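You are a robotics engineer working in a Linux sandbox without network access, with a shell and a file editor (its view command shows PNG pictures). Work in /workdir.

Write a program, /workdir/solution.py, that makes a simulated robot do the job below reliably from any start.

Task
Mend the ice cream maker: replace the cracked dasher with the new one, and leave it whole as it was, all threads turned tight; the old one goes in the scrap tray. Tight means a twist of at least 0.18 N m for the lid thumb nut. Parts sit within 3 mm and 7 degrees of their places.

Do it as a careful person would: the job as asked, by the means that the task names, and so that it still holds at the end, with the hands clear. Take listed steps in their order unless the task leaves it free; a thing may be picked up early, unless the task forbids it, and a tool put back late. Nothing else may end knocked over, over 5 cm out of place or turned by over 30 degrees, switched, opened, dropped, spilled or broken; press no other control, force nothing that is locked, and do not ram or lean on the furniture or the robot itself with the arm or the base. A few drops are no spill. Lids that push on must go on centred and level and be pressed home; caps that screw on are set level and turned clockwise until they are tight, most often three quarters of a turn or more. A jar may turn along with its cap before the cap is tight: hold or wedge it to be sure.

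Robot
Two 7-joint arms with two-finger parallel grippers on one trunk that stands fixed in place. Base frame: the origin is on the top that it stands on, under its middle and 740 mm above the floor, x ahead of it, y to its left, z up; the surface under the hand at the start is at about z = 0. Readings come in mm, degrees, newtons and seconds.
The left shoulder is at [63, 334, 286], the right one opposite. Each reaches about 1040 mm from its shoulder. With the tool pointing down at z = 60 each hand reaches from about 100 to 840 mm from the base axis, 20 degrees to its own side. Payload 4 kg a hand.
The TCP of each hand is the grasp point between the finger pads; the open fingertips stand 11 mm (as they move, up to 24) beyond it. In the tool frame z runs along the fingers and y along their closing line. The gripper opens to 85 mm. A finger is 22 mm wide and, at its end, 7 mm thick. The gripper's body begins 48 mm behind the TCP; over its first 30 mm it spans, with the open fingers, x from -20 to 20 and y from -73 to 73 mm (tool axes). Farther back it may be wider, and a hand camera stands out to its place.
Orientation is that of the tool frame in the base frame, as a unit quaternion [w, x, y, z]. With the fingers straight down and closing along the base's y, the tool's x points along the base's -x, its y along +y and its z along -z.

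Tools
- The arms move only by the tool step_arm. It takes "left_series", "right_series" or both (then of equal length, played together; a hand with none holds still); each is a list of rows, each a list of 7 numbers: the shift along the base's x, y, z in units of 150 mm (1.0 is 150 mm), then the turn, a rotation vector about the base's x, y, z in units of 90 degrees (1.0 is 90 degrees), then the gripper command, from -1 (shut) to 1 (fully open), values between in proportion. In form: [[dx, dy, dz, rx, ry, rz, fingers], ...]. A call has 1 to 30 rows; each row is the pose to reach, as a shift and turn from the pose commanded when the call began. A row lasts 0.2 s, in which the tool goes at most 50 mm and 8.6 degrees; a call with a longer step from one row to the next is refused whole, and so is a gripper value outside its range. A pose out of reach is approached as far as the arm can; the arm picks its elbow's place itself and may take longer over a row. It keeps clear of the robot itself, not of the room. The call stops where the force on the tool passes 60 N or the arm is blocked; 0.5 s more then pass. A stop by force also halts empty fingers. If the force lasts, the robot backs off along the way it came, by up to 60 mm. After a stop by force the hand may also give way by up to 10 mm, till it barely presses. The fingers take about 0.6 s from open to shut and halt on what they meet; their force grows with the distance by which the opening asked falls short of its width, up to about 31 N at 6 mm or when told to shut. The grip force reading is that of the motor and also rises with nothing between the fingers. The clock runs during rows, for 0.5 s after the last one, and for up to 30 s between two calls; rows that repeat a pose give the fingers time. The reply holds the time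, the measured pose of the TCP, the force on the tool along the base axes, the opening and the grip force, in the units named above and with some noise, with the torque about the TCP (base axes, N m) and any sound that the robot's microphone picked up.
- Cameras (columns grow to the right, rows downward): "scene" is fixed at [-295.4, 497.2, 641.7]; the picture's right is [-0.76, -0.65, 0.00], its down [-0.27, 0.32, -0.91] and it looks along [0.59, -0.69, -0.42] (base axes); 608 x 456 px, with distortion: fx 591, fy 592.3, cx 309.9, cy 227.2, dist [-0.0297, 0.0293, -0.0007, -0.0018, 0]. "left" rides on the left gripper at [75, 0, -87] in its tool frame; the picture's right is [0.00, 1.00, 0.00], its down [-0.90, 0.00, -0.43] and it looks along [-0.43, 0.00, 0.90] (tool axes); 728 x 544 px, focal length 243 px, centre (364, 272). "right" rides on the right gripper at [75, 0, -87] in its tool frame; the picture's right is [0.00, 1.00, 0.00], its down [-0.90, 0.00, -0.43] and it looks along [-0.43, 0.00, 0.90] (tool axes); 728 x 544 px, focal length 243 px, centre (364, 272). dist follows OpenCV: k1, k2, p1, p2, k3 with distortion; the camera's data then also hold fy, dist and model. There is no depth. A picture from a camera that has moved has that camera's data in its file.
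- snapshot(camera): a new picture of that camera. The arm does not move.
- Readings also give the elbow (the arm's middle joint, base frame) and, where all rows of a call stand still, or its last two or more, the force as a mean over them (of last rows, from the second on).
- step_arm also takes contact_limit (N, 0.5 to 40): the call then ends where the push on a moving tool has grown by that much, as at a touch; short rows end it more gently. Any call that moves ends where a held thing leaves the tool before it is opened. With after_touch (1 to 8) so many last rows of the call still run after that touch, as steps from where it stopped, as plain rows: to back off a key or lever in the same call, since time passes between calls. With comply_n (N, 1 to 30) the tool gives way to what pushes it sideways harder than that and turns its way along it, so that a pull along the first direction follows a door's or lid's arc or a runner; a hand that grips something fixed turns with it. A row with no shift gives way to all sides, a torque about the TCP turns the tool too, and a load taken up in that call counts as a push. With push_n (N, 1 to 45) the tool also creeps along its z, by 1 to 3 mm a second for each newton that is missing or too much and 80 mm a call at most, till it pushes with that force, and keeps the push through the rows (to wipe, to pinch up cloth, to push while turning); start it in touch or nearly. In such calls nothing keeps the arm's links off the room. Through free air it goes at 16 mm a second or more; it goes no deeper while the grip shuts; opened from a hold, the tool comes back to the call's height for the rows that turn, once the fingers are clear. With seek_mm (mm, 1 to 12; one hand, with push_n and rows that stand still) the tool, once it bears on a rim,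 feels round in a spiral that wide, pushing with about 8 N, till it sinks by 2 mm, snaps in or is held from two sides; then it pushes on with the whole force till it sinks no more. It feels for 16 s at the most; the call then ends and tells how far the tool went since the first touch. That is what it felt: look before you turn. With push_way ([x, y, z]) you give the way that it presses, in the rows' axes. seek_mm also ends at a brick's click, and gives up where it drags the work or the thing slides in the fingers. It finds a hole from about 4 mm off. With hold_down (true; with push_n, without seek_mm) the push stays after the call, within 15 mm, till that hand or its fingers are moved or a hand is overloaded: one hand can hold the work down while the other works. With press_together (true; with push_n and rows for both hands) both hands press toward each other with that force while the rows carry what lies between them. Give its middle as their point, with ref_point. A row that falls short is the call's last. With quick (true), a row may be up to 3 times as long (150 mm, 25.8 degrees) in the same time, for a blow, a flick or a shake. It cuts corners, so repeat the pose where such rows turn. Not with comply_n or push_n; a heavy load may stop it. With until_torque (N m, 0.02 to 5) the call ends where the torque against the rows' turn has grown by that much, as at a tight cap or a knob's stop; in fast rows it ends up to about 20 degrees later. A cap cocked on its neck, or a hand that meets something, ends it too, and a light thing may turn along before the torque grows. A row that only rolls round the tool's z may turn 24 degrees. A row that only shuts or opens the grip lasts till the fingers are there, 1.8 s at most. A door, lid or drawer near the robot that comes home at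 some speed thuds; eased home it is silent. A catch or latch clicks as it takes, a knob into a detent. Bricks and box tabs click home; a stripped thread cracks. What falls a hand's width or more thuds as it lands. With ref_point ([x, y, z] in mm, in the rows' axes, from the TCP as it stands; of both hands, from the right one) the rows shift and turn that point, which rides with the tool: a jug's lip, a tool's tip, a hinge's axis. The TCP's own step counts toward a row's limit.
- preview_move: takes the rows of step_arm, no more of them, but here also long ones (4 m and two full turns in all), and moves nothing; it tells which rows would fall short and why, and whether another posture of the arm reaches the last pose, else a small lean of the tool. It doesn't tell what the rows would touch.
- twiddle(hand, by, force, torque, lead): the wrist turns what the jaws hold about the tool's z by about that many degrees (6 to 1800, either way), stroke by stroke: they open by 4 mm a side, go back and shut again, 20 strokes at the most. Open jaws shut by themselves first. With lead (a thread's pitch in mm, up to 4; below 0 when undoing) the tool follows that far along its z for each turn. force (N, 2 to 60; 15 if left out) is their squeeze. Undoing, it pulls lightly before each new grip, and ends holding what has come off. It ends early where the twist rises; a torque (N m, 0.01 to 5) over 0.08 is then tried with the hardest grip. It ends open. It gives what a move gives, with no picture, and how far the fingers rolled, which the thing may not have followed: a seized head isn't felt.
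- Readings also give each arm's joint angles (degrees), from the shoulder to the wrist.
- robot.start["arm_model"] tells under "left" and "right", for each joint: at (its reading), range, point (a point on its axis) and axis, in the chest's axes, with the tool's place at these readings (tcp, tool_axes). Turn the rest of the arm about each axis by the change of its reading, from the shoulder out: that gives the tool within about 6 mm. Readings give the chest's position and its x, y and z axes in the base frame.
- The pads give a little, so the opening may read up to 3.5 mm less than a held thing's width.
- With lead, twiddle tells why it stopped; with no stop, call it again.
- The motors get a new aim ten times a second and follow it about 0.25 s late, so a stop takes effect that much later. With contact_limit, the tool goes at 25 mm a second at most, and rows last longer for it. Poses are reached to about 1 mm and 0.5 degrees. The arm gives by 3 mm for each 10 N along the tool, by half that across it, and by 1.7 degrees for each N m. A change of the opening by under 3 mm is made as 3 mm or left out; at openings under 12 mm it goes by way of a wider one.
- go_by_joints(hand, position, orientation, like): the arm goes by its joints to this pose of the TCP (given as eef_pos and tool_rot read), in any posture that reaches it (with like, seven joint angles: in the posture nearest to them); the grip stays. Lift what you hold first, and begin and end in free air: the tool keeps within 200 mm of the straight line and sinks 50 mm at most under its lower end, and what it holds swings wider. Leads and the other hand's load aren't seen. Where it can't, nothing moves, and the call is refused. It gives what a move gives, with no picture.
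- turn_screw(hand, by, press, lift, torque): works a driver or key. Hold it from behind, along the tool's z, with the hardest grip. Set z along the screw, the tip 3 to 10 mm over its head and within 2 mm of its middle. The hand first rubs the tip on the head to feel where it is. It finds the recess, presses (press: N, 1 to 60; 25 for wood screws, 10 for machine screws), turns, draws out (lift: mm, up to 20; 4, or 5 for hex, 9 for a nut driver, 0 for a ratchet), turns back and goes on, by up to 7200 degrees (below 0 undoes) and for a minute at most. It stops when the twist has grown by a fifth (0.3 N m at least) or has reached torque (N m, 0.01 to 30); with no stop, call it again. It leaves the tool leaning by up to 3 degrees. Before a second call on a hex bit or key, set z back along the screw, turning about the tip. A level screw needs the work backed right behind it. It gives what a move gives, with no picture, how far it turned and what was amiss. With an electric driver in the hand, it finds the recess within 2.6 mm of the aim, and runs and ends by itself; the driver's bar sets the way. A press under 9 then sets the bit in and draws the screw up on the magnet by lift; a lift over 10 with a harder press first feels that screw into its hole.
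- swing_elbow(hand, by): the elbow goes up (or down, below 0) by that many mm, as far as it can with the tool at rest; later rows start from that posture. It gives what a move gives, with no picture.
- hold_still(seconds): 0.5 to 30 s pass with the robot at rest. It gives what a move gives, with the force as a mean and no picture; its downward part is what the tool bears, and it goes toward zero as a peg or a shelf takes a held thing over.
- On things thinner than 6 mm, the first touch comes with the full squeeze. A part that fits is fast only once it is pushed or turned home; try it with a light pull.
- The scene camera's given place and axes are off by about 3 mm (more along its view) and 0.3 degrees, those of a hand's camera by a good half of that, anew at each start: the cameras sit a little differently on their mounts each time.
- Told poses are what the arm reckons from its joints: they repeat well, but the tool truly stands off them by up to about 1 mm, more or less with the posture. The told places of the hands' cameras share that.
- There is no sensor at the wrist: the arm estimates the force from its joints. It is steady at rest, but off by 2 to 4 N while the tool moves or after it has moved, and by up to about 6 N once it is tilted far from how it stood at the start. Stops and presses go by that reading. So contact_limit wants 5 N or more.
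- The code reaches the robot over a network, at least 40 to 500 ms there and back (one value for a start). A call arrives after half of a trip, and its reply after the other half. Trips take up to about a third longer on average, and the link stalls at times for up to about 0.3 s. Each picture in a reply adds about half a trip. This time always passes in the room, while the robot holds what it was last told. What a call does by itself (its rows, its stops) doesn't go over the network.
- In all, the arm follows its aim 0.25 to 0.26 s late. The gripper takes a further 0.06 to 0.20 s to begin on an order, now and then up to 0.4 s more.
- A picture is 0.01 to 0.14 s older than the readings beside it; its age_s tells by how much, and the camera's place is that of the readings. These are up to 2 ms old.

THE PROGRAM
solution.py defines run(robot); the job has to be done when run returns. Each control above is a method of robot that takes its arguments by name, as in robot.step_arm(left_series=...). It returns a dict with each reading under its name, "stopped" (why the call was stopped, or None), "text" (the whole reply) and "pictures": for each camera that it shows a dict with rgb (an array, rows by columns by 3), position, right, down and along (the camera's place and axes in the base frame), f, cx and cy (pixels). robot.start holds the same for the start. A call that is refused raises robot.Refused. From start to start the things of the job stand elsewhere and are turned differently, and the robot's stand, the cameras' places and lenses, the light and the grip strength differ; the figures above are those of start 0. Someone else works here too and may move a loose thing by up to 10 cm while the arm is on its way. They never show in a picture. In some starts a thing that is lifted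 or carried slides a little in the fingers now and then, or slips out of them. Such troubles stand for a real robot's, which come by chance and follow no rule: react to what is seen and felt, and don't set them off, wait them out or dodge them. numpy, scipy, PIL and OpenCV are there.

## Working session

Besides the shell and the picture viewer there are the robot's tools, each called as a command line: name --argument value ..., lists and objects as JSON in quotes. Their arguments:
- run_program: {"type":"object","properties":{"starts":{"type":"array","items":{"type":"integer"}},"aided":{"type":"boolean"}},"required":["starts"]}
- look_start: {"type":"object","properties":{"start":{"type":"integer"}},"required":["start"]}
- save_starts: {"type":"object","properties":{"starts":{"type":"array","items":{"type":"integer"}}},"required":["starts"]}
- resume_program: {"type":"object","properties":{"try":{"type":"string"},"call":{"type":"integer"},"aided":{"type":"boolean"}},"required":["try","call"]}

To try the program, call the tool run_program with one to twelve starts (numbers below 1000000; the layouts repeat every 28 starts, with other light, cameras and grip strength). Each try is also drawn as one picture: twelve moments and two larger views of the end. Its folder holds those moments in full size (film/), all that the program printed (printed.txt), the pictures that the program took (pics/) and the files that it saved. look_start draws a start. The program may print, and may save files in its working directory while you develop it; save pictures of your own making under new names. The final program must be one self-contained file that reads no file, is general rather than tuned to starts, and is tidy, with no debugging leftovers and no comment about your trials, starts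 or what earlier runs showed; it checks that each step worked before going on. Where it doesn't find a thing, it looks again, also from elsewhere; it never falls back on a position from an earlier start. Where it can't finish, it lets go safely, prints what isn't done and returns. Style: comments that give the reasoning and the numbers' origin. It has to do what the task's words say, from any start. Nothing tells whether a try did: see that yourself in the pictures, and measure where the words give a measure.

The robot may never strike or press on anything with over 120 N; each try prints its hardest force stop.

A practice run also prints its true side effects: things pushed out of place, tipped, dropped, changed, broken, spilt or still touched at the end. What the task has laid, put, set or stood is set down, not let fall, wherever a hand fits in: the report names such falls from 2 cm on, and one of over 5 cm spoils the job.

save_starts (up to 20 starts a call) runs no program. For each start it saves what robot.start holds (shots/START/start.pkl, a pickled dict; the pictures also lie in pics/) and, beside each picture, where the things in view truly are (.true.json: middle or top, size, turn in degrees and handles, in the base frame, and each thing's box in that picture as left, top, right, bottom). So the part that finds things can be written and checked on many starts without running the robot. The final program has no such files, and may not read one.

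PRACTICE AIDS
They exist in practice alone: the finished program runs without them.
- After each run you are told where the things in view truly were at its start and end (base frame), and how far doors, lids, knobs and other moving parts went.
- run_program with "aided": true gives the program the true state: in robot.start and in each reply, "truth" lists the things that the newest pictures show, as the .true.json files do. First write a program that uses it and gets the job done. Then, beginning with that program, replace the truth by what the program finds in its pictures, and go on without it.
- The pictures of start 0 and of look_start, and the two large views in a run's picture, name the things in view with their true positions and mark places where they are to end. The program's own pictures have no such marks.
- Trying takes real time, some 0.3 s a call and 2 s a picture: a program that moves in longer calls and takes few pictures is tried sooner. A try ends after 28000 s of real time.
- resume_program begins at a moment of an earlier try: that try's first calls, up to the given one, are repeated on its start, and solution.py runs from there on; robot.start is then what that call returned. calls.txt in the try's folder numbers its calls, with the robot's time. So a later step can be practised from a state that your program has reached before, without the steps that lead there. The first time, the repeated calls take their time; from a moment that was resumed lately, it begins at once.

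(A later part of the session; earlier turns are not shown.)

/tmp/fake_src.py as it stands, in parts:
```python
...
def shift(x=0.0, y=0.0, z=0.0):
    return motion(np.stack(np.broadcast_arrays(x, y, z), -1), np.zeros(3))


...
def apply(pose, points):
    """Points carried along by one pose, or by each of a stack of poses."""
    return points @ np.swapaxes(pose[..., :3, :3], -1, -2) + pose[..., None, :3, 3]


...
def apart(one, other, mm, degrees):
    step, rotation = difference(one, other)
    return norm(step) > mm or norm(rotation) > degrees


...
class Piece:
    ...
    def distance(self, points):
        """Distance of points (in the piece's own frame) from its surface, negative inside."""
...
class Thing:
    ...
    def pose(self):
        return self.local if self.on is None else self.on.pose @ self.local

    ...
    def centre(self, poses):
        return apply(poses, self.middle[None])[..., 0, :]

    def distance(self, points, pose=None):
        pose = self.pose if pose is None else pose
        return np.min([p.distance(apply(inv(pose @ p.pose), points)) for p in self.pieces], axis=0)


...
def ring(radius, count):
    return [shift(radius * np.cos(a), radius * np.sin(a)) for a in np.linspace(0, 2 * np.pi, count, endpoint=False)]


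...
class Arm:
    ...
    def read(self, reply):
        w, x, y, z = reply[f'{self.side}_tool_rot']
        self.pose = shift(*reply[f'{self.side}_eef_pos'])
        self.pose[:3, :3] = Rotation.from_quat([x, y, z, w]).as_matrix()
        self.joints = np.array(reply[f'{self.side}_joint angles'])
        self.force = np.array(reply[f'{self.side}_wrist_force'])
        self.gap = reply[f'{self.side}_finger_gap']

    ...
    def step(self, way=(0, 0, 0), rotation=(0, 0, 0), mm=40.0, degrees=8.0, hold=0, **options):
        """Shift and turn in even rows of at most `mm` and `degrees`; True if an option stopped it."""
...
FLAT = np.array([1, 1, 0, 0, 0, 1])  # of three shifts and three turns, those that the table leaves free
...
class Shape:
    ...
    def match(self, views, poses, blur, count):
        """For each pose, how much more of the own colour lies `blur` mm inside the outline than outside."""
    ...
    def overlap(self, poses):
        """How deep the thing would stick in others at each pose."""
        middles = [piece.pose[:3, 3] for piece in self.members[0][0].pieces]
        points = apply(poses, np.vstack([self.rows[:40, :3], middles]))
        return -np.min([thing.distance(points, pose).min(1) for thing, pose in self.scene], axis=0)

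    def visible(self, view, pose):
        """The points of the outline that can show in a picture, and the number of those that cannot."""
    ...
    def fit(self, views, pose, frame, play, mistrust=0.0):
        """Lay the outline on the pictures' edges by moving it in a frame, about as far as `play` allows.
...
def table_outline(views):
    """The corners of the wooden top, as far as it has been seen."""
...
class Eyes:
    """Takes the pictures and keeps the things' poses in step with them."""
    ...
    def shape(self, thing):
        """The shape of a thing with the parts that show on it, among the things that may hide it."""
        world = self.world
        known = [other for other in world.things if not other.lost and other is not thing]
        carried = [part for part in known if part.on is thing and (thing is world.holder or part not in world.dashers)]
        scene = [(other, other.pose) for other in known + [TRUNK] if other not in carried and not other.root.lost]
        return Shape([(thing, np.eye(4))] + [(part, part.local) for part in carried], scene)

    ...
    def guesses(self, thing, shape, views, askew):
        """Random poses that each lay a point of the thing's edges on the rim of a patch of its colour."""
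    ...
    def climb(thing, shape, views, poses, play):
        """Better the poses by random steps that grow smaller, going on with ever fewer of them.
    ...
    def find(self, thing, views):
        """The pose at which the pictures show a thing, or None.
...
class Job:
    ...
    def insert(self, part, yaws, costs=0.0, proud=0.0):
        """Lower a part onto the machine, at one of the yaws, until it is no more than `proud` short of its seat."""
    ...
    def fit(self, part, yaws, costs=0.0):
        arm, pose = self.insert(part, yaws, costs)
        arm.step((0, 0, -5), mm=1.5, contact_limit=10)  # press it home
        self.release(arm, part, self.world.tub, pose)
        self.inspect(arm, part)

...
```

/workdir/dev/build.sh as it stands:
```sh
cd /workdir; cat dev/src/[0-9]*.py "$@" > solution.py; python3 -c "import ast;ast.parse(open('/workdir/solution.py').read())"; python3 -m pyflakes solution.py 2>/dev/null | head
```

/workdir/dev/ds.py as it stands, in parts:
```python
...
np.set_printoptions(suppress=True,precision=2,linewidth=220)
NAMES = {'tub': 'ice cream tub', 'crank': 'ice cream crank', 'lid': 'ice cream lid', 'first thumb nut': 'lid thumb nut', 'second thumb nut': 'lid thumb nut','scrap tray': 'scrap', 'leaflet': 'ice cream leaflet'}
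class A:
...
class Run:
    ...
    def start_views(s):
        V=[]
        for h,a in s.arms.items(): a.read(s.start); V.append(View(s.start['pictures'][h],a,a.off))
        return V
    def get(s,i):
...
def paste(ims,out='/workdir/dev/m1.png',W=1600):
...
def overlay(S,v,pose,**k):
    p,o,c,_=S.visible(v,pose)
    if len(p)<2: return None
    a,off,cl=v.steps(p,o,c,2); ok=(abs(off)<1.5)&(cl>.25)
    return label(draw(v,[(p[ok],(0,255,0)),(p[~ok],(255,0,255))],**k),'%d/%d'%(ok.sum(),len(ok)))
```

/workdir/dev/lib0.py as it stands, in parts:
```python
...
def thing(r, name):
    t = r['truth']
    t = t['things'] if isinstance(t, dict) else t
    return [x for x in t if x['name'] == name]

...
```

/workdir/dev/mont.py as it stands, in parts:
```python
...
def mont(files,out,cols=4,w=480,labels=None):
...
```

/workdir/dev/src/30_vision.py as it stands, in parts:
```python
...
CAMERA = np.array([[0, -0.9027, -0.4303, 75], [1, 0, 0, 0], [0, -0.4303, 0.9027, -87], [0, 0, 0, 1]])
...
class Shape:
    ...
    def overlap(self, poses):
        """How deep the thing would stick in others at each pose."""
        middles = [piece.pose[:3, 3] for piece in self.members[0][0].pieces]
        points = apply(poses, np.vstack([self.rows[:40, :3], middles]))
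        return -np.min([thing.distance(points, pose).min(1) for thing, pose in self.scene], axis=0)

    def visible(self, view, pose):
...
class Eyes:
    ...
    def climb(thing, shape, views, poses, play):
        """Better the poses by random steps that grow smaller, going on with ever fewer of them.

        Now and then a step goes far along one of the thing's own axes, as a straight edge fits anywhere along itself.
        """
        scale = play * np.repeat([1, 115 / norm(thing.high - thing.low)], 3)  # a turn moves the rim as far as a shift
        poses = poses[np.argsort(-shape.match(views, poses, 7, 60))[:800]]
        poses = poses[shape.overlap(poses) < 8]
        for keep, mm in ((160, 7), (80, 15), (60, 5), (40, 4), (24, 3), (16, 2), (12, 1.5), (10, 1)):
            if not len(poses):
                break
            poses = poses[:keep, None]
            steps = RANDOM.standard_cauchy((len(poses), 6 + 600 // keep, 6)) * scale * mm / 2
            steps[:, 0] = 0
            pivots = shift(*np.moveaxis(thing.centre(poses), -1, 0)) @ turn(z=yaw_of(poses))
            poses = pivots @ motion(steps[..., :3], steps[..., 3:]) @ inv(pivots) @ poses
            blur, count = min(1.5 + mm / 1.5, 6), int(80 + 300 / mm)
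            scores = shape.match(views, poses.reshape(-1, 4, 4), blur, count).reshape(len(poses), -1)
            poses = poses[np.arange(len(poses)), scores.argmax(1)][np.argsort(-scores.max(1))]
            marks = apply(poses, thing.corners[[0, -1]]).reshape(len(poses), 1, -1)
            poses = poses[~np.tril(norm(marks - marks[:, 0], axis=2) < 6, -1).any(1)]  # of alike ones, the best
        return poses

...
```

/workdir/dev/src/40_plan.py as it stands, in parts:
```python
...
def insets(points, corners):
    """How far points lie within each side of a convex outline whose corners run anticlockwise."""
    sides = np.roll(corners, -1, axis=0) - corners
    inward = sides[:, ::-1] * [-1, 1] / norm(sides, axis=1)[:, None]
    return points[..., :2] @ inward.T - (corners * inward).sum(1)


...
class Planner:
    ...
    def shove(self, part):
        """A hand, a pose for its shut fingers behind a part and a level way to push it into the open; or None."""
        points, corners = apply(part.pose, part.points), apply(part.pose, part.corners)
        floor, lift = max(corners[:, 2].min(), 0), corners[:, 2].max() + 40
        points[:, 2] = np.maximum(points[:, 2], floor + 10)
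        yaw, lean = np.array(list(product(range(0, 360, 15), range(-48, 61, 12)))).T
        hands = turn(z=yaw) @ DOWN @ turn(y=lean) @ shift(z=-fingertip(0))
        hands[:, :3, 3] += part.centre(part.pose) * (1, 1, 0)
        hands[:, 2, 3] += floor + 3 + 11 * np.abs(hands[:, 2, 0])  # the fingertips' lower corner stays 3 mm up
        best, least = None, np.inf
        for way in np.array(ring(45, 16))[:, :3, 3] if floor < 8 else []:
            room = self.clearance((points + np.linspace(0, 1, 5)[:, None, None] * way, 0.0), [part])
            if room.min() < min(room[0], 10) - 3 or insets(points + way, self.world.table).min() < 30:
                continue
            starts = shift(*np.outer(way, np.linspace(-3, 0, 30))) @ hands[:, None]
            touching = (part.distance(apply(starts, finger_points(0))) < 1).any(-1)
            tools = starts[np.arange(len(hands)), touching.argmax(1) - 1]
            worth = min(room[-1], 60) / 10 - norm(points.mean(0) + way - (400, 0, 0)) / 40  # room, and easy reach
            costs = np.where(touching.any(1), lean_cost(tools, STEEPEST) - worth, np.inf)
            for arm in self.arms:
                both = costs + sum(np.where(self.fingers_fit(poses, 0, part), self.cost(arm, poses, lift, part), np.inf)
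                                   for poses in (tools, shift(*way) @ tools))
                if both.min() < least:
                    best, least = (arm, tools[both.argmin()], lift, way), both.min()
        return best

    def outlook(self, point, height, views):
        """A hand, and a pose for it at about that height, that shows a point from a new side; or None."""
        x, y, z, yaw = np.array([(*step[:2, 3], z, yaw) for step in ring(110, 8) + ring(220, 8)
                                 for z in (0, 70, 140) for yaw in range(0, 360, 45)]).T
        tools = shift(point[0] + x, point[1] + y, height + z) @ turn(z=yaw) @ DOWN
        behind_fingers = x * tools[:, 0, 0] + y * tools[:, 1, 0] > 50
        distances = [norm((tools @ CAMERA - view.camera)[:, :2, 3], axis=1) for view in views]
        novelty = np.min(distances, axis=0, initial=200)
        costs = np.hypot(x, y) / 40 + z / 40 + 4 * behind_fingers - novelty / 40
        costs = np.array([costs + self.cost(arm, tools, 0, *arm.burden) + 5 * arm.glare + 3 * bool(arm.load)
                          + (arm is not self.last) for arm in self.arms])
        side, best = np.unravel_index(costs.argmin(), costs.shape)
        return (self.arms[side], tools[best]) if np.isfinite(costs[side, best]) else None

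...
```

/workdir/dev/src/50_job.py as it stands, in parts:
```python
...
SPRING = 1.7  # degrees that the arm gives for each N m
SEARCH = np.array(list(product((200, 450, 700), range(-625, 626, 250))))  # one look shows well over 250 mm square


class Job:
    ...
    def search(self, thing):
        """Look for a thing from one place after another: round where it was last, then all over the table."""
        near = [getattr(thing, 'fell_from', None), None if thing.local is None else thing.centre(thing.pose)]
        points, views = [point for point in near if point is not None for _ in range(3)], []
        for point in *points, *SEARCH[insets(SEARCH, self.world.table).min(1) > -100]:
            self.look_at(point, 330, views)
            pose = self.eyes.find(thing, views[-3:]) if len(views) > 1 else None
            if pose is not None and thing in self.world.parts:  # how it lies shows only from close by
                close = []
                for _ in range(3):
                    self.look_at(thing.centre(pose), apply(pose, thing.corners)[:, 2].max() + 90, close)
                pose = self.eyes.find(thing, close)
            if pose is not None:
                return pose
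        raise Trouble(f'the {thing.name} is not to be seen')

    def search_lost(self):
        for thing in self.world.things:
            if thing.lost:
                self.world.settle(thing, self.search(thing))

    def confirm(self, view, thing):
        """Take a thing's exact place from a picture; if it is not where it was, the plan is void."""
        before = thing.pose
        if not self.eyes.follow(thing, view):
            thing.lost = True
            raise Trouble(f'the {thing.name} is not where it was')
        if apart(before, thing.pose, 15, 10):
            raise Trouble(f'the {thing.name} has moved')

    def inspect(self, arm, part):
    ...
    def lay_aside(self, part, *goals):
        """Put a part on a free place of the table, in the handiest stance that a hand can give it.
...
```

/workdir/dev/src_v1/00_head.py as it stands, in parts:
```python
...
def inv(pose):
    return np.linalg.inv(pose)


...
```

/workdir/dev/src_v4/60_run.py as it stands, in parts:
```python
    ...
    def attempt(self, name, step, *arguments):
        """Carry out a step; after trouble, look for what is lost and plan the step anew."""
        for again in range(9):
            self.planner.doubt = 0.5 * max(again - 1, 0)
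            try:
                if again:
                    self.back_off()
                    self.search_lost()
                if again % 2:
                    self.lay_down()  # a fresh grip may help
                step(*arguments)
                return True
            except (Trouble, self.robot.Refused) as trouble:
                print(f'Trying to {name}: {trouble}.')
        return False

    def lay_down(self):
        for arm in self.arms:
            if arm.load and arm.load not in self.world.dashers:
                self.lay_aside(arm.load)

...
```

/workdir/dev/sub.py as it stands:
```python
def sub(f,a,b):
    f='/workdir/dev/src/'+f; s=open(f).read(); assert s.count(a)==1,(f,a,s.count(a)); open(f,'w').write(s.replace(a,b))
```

View /workdir/dev/m1.png

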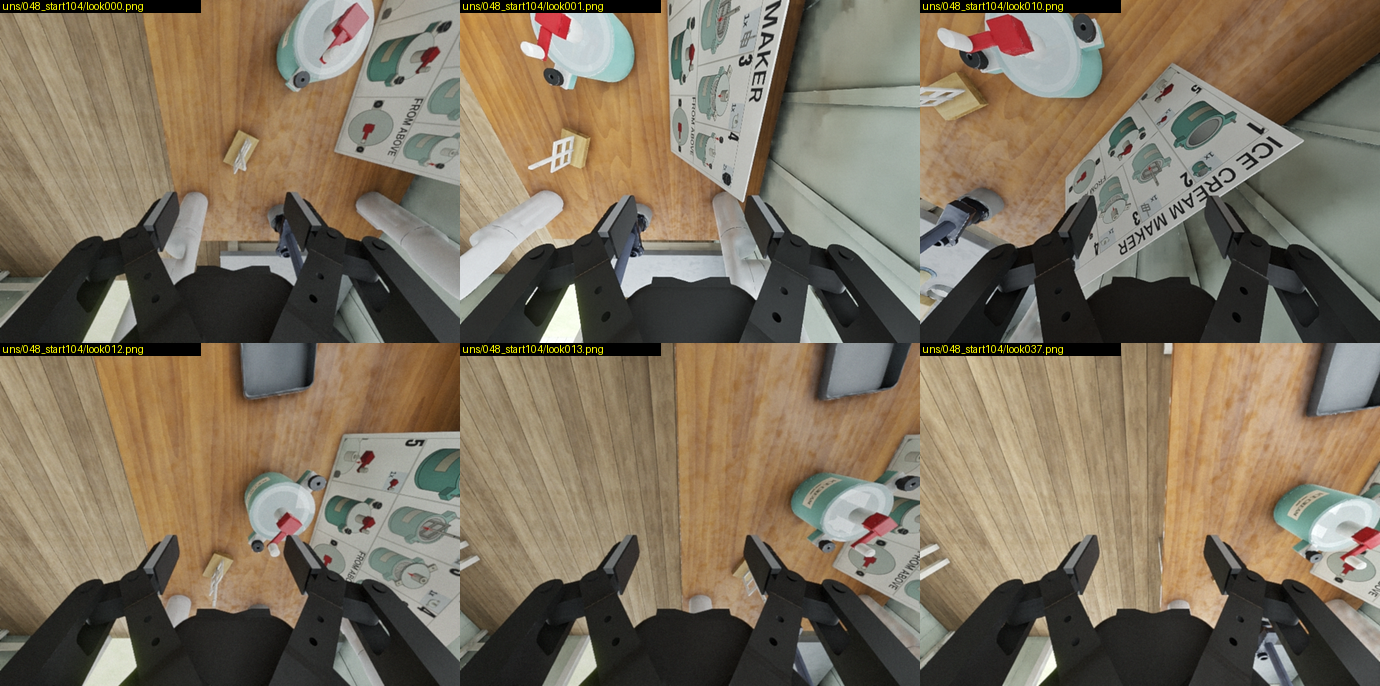

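```bash
cd /workdir; python3 - <<'P'
import pickle,numpy as np,glob,sys,re,collections
sys.path.insert(0,'dev'); from mont import mont
ims=[]
for s in (104,105):
    S=pickle.load(open('/workdir/runs/048_start%d/start.pkl'%s,'rb'))
    print(s,[(S[h+'_eef_pos'],S[h+'_tool_rot']) for h in('left','right')])
    ims+=[S['pictures'][c]['rgb'] for c in('left','right','scene')]
mont(ims,'dev/m1.png',3,420)
C=collections.defaultdict(list)
for d in sorted(glob.glob('runs/0*')):
    m=re.match(r'runs/(\d+)_start(\d+)',d)
    if m and int(m[1])>=24: C[int(m[2])%28].append('%s:%s'%(m[1],m[2]))
for k in range(28): print(k,C[k])
P
ls shots | wc -l; ls shots | tr '\n' ' '
```

```text
104 [([435.7, 147.9, 308.1], [0.0, -0.001, 1.0, 0.0]), ([434.4, -152.0, 328.1], [0.0, 0.001, 1.0, 0.0])]
105 [([423.0, 180.0, 377.5], [-0.001, 0.0, 1.0, -0.001]), ([358.7, -113.0, 368.2], [0.0, 0.0, 1.0, 0.0])]
0 ['044:84']
1 ['024:29', '033:57', '047:85']
2 ['047:86']
3 ['033:59', '047:87']
4 ['024:32', '033:60', '047:88']
5 ['047:89']
6 ['024:34', '033:62', '047:90', '048:90']
7 ['033:63', '047:91']
8 ['024:36', '033:64', '047:92']
9 ['024:37', '033:65', '047:93']
10 ['024:38', '033:66', '047:94']
11 ['024:39', '032:39', '047:95', '048:95']
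12 ['024:40', '033:68', '048:96']
13 ['048:97']
14 ['033:70', '048:98']
15 ['024:43', '033:71', '048:99']
16 ['027:16', '030:16', '048:100']
17 ['024:45', '033:73', '048:101']
18 ['024:46', '034:74', '035:74', '048:102']
19 ['027:19', '028:19', '036:75', '037:75', '048:103']
20 ['024:48', '025:48', '026:48', '037:76', '048:104']
21 ['027:21', '037:77', '048:105']
22 ['037:78']
23 ['027:23', '037:79']
24 ['027:24', '029:24', '037:80']
25 ['027:25', '031:25', '037:81']
26 ['027:26', '037:82']
27 ['027:27', '038:83', '039:83', '040:83', '041:83', '042:83', '043:83', '045:83', '046:83', '047:83']
28
0 1 10 11 12 13 14 15 16 17 18 19 2 20 21 22 23 24 25 26 27 3 4 5 6 7 8 9 
```

View /workdir/dev/m1.png

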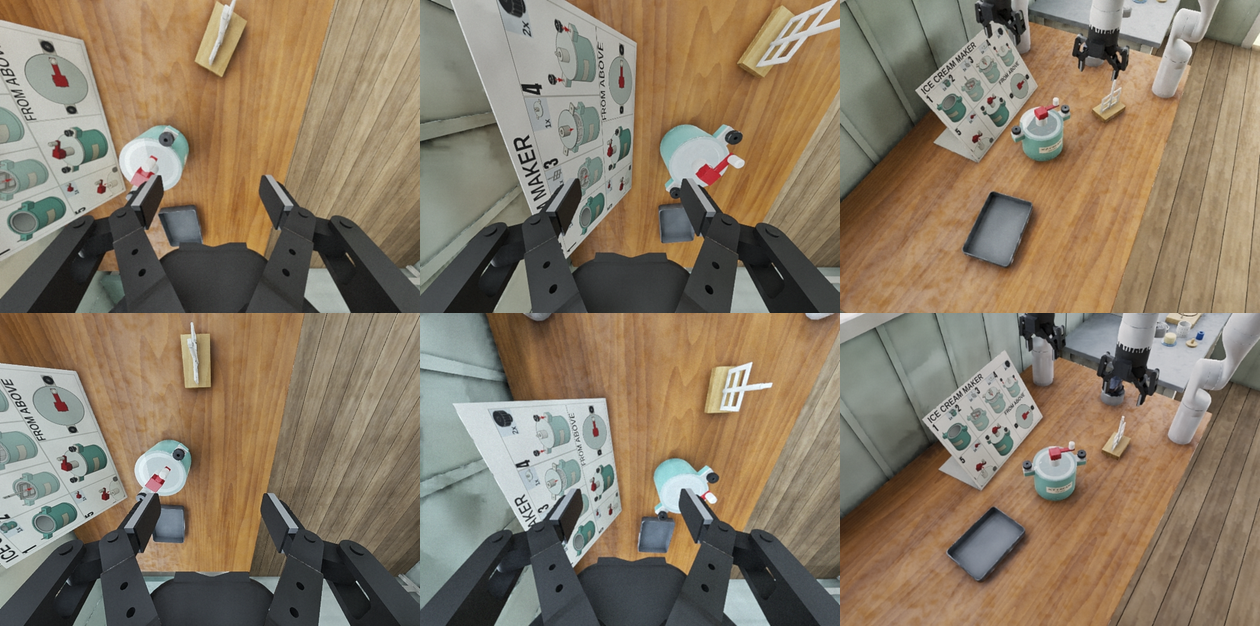

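```bash
cd /workdir; export OMP_NUM_THREADS=1; cat > /tmp/t1.py <<'P'
exec(open('/workdir/dev/ds.py').read())
ims=[]
for name in ('048_start104','048_start105','037_start76','037_start77'):
    r=Run(name); V=r.start_views()+[r.get(i)[1] for i in (0,1)]
    w=r.get(len(r.looks)-1)[0]; T=w.tray.local.copy()
    w=r.get(1)[0]; w.table=table_outline(V); E=Eyes(None,w); w.tray.local=None; w.tray.lost=True
    S=E.shape(w.tray)
    g=E.guesses(w.tray,S,V,False); d=norm(g[:,:2,3]-T[:2,3],axis=1)
    print(name,'guesses',len(g),'near',(d<30).sum(),(d<60).sum(),'true match',S.match(V,T[None],7,60),S.match(V,T[None],2.2,380),'800th',np.sort(S.match(V,g,7,60))[-800:][[0,-1]], 'fit',S.fit(V,T,shift(*T[:3,3]),5*FLAT,0.1)[1],[ (len(x[0]),x[3]) for x in [S.visible(v,T) for v in V]])
    P=E.climb(w.tray,S,V,g,FLAT); print(P[:6,:2,3].round().tolist(),S.match(V,P[:6],2.2,380))
    ims+=[o for o in [overlay(S,v,T,size=260) for v in V[:2]] if o is not None]
paste(ims,W=1200)
P
python3 /tmp/t1.py; grep "find scrap" runs/037_start7[67]/log.txt | cut -c1-120
```

```text
048_start104 guesses 12000 near 28 97 true match [0.42] [0.31] 800th [0.38 0.91] fit 0.5496668637861011 [(330, np.int64(310)), (196, np.int64(444)), (0, np.int64(640)), (0, np.int64(640))]
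[[460.0, -251.0], [468.0, -283.0], [359.0, -224.0], [458.0, -287.0], [437.0, -284.0], [437.0, -267.0]] [0.84 0.83 0.75 0.74 0.74 0.74]
048_start105 guesses 7735 near 24 60 true match [0.66] [0.37] 800th [0.32 0.78] fit 0.5885161882020026 [(225, np.int64(415)), (324, np.int64(316)), (0, np.int64(640)), (0, np.int64(640))]
[[295.0, 471.0], [289.0, 469.0], [271.0, 471.0], [340.0, 470.0], [306.0, 469.0], [294.0, 467.0]] [0.68 0.66 0.65 0.65 0.63 0.62]
037_start76 guesses 12000 near 27 73 true match [0.61] [0.34] 800th [0.43 0.92] fit 0.5794434601034135 [(330, np.int64(310)), (154, np.int64(486)), (0, np.int64(640)), (0, np.int64(640))]
[[359.0, -332.0], [367.0, -277.0], [453.0, -233.0], [331.0, -295.0], [354.0, -284.0], [324.0, -345.0]] [0.77 0.68 0.68 0.63 0.63 0.62]
037_start77 guesses 11069 near 20 61 true match [0.32] [0.31] 800th [0.32 0.74] fit 0.5531990522917486 [(233, np.int64(407)), (244, np.int64(396)), (0, np.int64(640)), (0, np.int64(640))]
[[295.0, 531.0], [295.0, 473.0], [297.0, 472.0], [312.0, 507.0], [306.0, 527.0], [323.0, 502.0]] [0.53 0.52 0.51 0.51 0.5  0.5 ]
runs/037_start76/log.txt:      find scrap tray 0.29
runs/037_start76/log.txt:      find scrap tray 0.25
runs/037_start76/log.txt:      find scrap tray 0.03
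runs/037_start76/log.txt:      find scrap tray 0.01
runs/037_start76/log.txt:      find scrap tray 0.03
runs/037_start76/log.txt:      find scrap tray 0.05
runs/037_start76/log.txt:      find scrap tray 0.12
runs/037_start76/log.txt:      find scrap tray 0.05
runs/037_start76/log.txt:      find scrap tray 0.02
runs/037_start76/log.txt:      find scrap tray 0.00
runs/037_start76/log.txt:      find scrap tray 0.01
runs/037_start76/log.txt:      find scrap tray 0.18
runs/037_start76/log.txt:      find scrap tray 0.60 [852.4  36.2  -0. ] 
runs/037_start77/log.txt:      find scrap tray 0.08
runs/037_start77/log.txt:      find scrap tray 0.09
runs/037_start77/log.txt:      find scrap tray 0.02
runs/037_start77/log.txt:      find scrap tray 0.09
runs/037_start77/log.txt:      find scrap tray 0.30
runs/037_start77/log.txt:      find scrap tray 0.10
runs/037_start77/log.txt:      find scrap tray 0.12
runs/037_start77/log.txt:      find scrap tray 0.17
runs/037_start77/log.txt:      find scrap tray 0.10
runs/037_start77/log.txt:      find scrap tray 0.08
runs/037_start77/log.txt:      find scrap tray 0.51
runs/037_start77/log.txt:      find scrap tray 0.53 [822.9  -6.7   0. ] true-est [4.1 4.7 0. ] yaw 176/-5.1 tilt 0/0.0
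```

View /workdir/dev/m1.png

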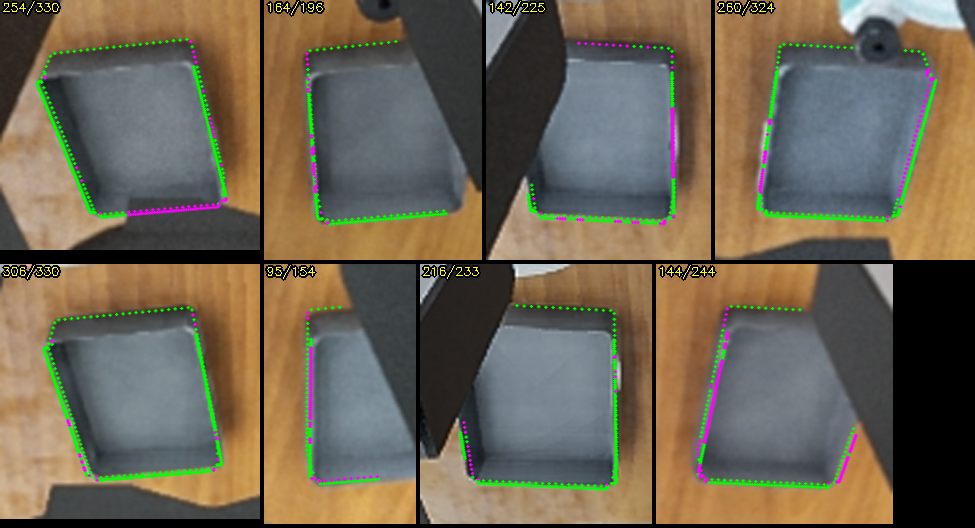

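```bash
cd /workdir; export OMP_NUM_THREADS=1; cat > /tmp/t2.py <<'P'
exec(open('/workdir/dev/ds.py').read())
r=Run('048_start105'); ims=[]
last=None
for i,l in enumerate(r.looks):
    for t in l['truth'] or []:
        if t['name']=='ice cream crank':
            c=(t['centre'],t['yaw'],t['tilt'])
            if c!=last: print(i,l['step'],c)
            last=c
V=[r.get(i)[1] for i in (50,51,52)]; w=r.get(52)[0]; n=w.nuts[0]; n.lost=True; E=Eyes(None,w); S=E.shape(n)
for P,play in ((shift(288,61.7)@n.stances[2],5*FLAT),(shift(288,61.7)@n.stances[0],5*FLAT),(shift(287,61,-8)@n.stances[0],5*np.ones(6)),(shift(288,61.7)@n.stances[2],5*np.ones(6))):
    Q,s=S.fit(V,P,shift(*n.centre(P)),play,0.1); print(Q[:3,3],Q[2,2],s,S.overlap(Q[None]))
    ims+=[overlay(S,v,Q,size=200) for v in V]
paste(ims[:9],W=1300)
for k in range(5):
    P=E.find(n,V); print(P[:3,3],P[2,2])
P
python3 /tmp/t2.py
```

```text
0 find the things ([512.0, 59.0, 176.0], 138.0, 1)
14 take off the crank ([617.0, 180.0, 83.0], 180.0, 1)
15 take off the crank ([618.0, 180.0, 23.0], 180.0, 0)
132 screw the second thumb nut tight ([621.0, 192.0, 20.0], 162.0, 18)
138 screw the second thumb nut tight ([623.0, 191.0, 20.0], 161.0, 18)
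152 put on the crank ([507.0, 59.0, 233.0], 139.0, 18)
153 put on the crank ([512.0, 56.0, 237.0], 138.0, 5)
154 put on the crank ([512.0, 56.0, 196.0], 138.0, 5)
156 put on the crank ([510.0, 58.0, 195.0], 138.0, 5)
157 put on the crank ([510.0, 56.0, 195.0], 138.0, 5)
158 put on the crank ([511.0, 55.0, 196.0], 138.0, 5)
159 put on the crank ([513.0, 56.0, 196.0], 138.0, 5)
160 put on the crank ([513.0, 57.0, 196.0], 138.0, 5)
161 put on the crank ([512.0, 58.0, 196.0], 138.0, 5)
162 put on the crank ([510.0, 55.0, 195.0], 145.0, 5)
163 put on the crank ([513.0, 58.0, 195.0], 132.0, 5)
164 put on the crank ([510.0, 58.0, 176.0], 138.0, 1)
[289.06  61.65  20.  ] -1.0 0.7796506692634243 [-34.8]
[288.33  61.41   0.  ] 1.0 0.3877775165640143 [-34.97]
[288.25  61.85  -8.12] 0.9989668403653026 0.8770831991212391 [-34.73]
[290.35  62.23  20.35] -0.9942756054388042 0.8130623493796997 [-34.62]
[287.63  61.25  -8.28] 0.995802868713999
[288.34  61.97  -8.17] 0.9988622750636565
[288.38  62.03  -8.09] 0.9989090035403206
[287.57  63.04  -7.89] 0.9918637831131661
[288.27  61.78  -8.22] 0.999021786480816
```

View /workdir/dev/m1.png

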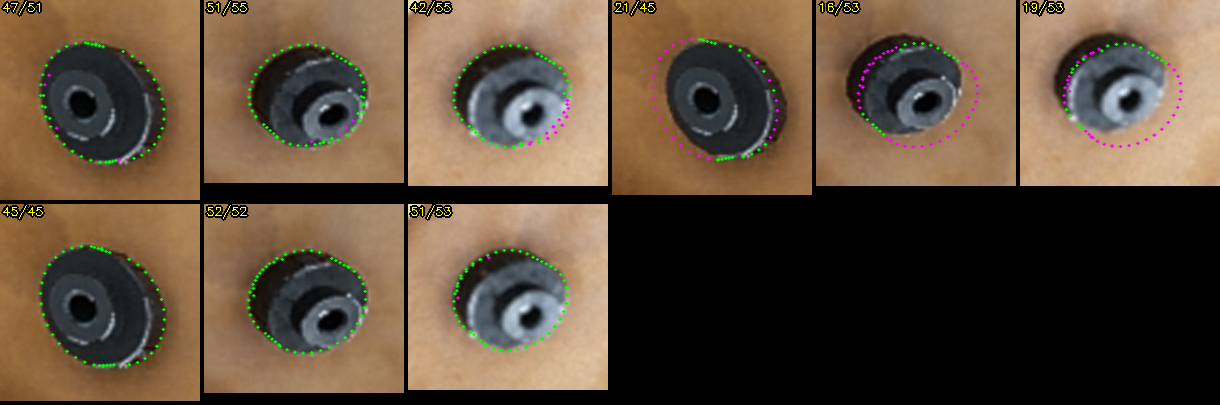

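```bash
cd /workdir/dev && cp -r src src_v5 && python3 - <<'P'
from sub import sub
sub('30_vision.py', '''        """How deep the thing would stick in others at each pose."""
        middles = [piece.pose[:3, 3] for piece in self.members[0][0].pieces]
        points = apply(poses, np.vstack([self.rows[:40, :3], middles]))
        return -np.min([thing.distance(points, pose).min(1) for thing, pose in self.scene], axis=0)
''','''        """How deep the thing would stick in others at each pose. The table, whose height is sure, counts double."""
        middles = [piece.pose[:3, 3] for piece in self.members[0][0].pieces]
        points = apply(poses, np.vstack([self.rows[:40, :3], middles]))
        return -np.min([2 * points[..., 2]] + [thing.distance(points, pose) for thing, pose in self.scene], axis=(0, 2))
''')
sub('30_vision.py', '''        for keep, mm in ((160, 7), (80, 15), (60, 5), (40, 4), (24, 3), (16, 2), (12, 1.5), (10, 1)):
            if not len(poses):
''','''        for keep, mm in ((160, 7), (80, 15), (60, 5), (40, 4), (24, 3), (16, 2), (12, 1.5), (10, 1)):
            poses = poses[shape.overlap(poses) < 8 + mm]
            if not len(poses):
''')
sub('30_vision.py', '''        poses = poses[np.argsort(-shape.match(views, poses, 7, 60))[:800]]
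        poses = poses[shape.overlap(poses) < 8]
''','''        poses = poses[np.argsort(-shape.match(views, poses, 7, 60))[:800]]
''')
sub('40_plan.py', '''        x, y, z, yaw = np.array([(*step[:2, 3], z, yaw) for step in ring(110, 8) + ring(220, 8)
''','''        x, y, z, yaw = np.array([(*step[:2, 3], z, yaw) for radius in (110, 220, 330) for step in ring(radius, 8)
''')
sub('40_plan.py', '''        behind_fingers = x * tools[:, 0, 0] + y * tools[:, 1, 0] > 50
''','''        right, down, along = apply(inv(tools @ CAMERA), point[None])[:, 0].T
        # The fingers fill the picture's lower part, and its borders would cut a thing off.
        unseen = (down > 0.15 * along) | (down < -0.7 * along) | (np.abs(right) > along)
''')
sub('40_plan.py', "4 * behind_fingers", "8 * unseen")
sub('50_job.py', '''SEARCH = np.array(list(product((200, 450, 700), range(-625, 626, 250))))  # one look shows well over 250 mm square
''','''SEARCH = np.array(list(product(range(150, 901, 250), range(-625, 626, 250), [0])))  # a look shows over 250 mm square
''')
sub('50_job.py', '''        for point in *points, *SEARCH[insets(SEARCH, self.world.table).min(1) > -100]:
''','''        first = points[0] if points else SEARCH.max(0) * (1, 0, 0)  # the survey sees least of the far end
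        grid = SEARCH[insets(SEARCH, self.world.table).min(1) > -100]
        for point in *points, *grid[np.argsort(norm(grid - first, axis=1))]:
''')
sub('50_job.py', '''        if apart(before, thing.pose, 15, 10):
            raise''','''        if apart(before, thing.pose, 15, 10):
            thing.lost = thing in self.world.parts and thing.on is None  # it may have been tipped, too
            raise''')
sub('60_run.py', '''                if again % 2:
                    self.lay_down()  # a fresh grip may help
''','''                if again % 2:  # a fresh look and a fresh grip may help
                    self.lay_down()
                    self.search_lost()
''')
sub('60_run.py', '''        for arm in self.arms:
            if arm.load and arm.load not in self.world.dashers:
                self.lay_aside(arm.load)
''','''        """Put aside what a hand holds; it did not behave as expected, so how it lies is left in doubt."""
        for part in self.world.parts:
            if isinstance(part.on, Arm) and part not in self.world.dashers:
                self.lay_aside(part)
                part.lost = True
''')
P
cd /workdir; export OMP_NUM_THREADS=1; python3 /tmp/t2.py | tail -5; python3 /tmp/t1.py; cat dev/tfind.py
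```

```text
[289.07  61.6   20.  ] -0.9999999999999998
[289.07  61.6   20.  ] -1.0000000000000004
[289.04  61.65  20.  ] -0.9999999999999999
[289.06  61.6   20.  ] -0.9999999999999998
[289.08  61.61  20.  ] -0.9999999999999997
048_start104 guesses 12000 near 28 97 true match [0.42] [0.31] 800th [0.38 0.91] fit 0.5496668637861011 [(330, np.int64(310)), (196, np.int64(444)), (0, np.int64(640)), (0, np.int64(640))]
[[522.0, -55.0], [370.0, -401.0], [506.0, -55.0], [317.0, -383.0], [532.0, -62.0], [548.0, -40.0]] [0.54 0.51 0.5  0.51 0.5  0.49]
048_start105 guesses 7721 near 30 75 true match [0.63] [0.32] 800th [0.33 0.91] fit 0.5885161882020026 [(225, np.int64(415)), (324, np.int64(316)), (0, np.int64(640)), (0, np.int64(640))]
[[295.0, 471.0], [299.0, 473.0], [343.0, 468.0], [292.0, 468.0], [338.0, 469.0], [273.0, 471.0]] [0.61 0.61 0.61 0.61 0.61 0.6 ]
037_start76 guesses 12000 near 28 90 true match [0.51] [0.32] 800th [0.44 0.94] fit 0.5794434601034135 [(330, np.int64(310)), (154, np.int64(486)), (0, np.int64(640)), (0, np.int64(640))]
[[500.0, -52.0], [469.0, -81.0], [495.0, -51.0], [475.0, -419.0], [434.0, -247.0], [227.0, -375.0]] [0.56 0.56 0.56 0.5  0.5  0.49]
037_start77 guesses 11196 near 25 82 true match [0.26] [0.28] 800th [0.3  0.84] fit 0.5531990522917485 [(233, np.int64(407)), (244, np.int64(396)), (0, np.int64(640)), (0, np.int64(640))]
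[[323.0, 507.0], [296.0, 486.0], [295.0, 474.0], [295.0, 530.0], [297.0, 475.0], [297.0, 482.0]] [0.52 0.52 0.52 0.5  0.5  0.49]
exec(open('/workdir/dev/ds.py').read())
import copy
k=int(sys.argv[1])
for r in [r for p in sys.argv[2:] for r in runs(p)][k::2]:
    V=r.start_views()+[r.get(i)[1] for i in (0,1)]; T=r.get(1)[0]; w=World(); w.table=table_outline(V); E=Eyes(None,w); o=[]; t0=time.time()
    V=[v for v in V if v.glare<.15] or V
    for t,tt in zip(w.bases,T.bases):
        p=E.find(t,V)
        if p is None: o.append('NONE%.2f'%max([f[0] for f in E.found],default=0)); t.local=tt.local; t.lost=False; continue
        sh=max(f[0] for f in E.found if f[1] is p); t.local=p; t.lost=False; d=difference(p if tt.local is None else tt.pose,p)
        e=norm(d[0]),abs(d[1][2] if t in(w.tub,w.leaflet) else (d[1][2]+90)%180-90)
        o.append('%.2f'%sh+(' (BAD %.0f %.0f)'%e if e[0]>4 or e[1]>2 else ''))
    o.append('| false')
    for t in list(w.bases):
        c=copy.copy(t); ov=Shape.overlap; Shape.overlap=lambda S,P: ov(S,P)+9999*(norm(t.centre(P)-t.centre(c.local),axis=1)<(250 if t is w.leaflet else 90)); t.local=None; t.lost=True; E.find(t,V); o.append('%.2f'%max([f[0] for f in E.found if f[2]<6],default=0)); t.local=c.local; t.lost=False; Shape.overlap=ov
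    print('%-11s'%r.name,*o,flush=True)
```

```bash
cd /workdir; bash dev/build.sh; awk 'length>120' solution.py; export OMP_NUM_THREADS=1; python3 dev/fake.py r1 20 3 2>&1 | cut -c1-200; bash dev/build.sh dev/log.py
```

```text
20 sim 514 cpu 7 L0 L0 R0 L0 L50 L0 L0 L0 R0 L0 320 [] 278/34 241/161 521/164 368/36 422/85 316/164 402/45 124/22 528/88 201/23 inset 139
3 sim 522 cpu 7 R0 R0 L0 R0 R50 R10 R0 R0 L0 R0 320 [] 289/83 386/184 279/162 671/104 501/138 412/78 488/75 427/71 199/20 330/91 inset 42
```

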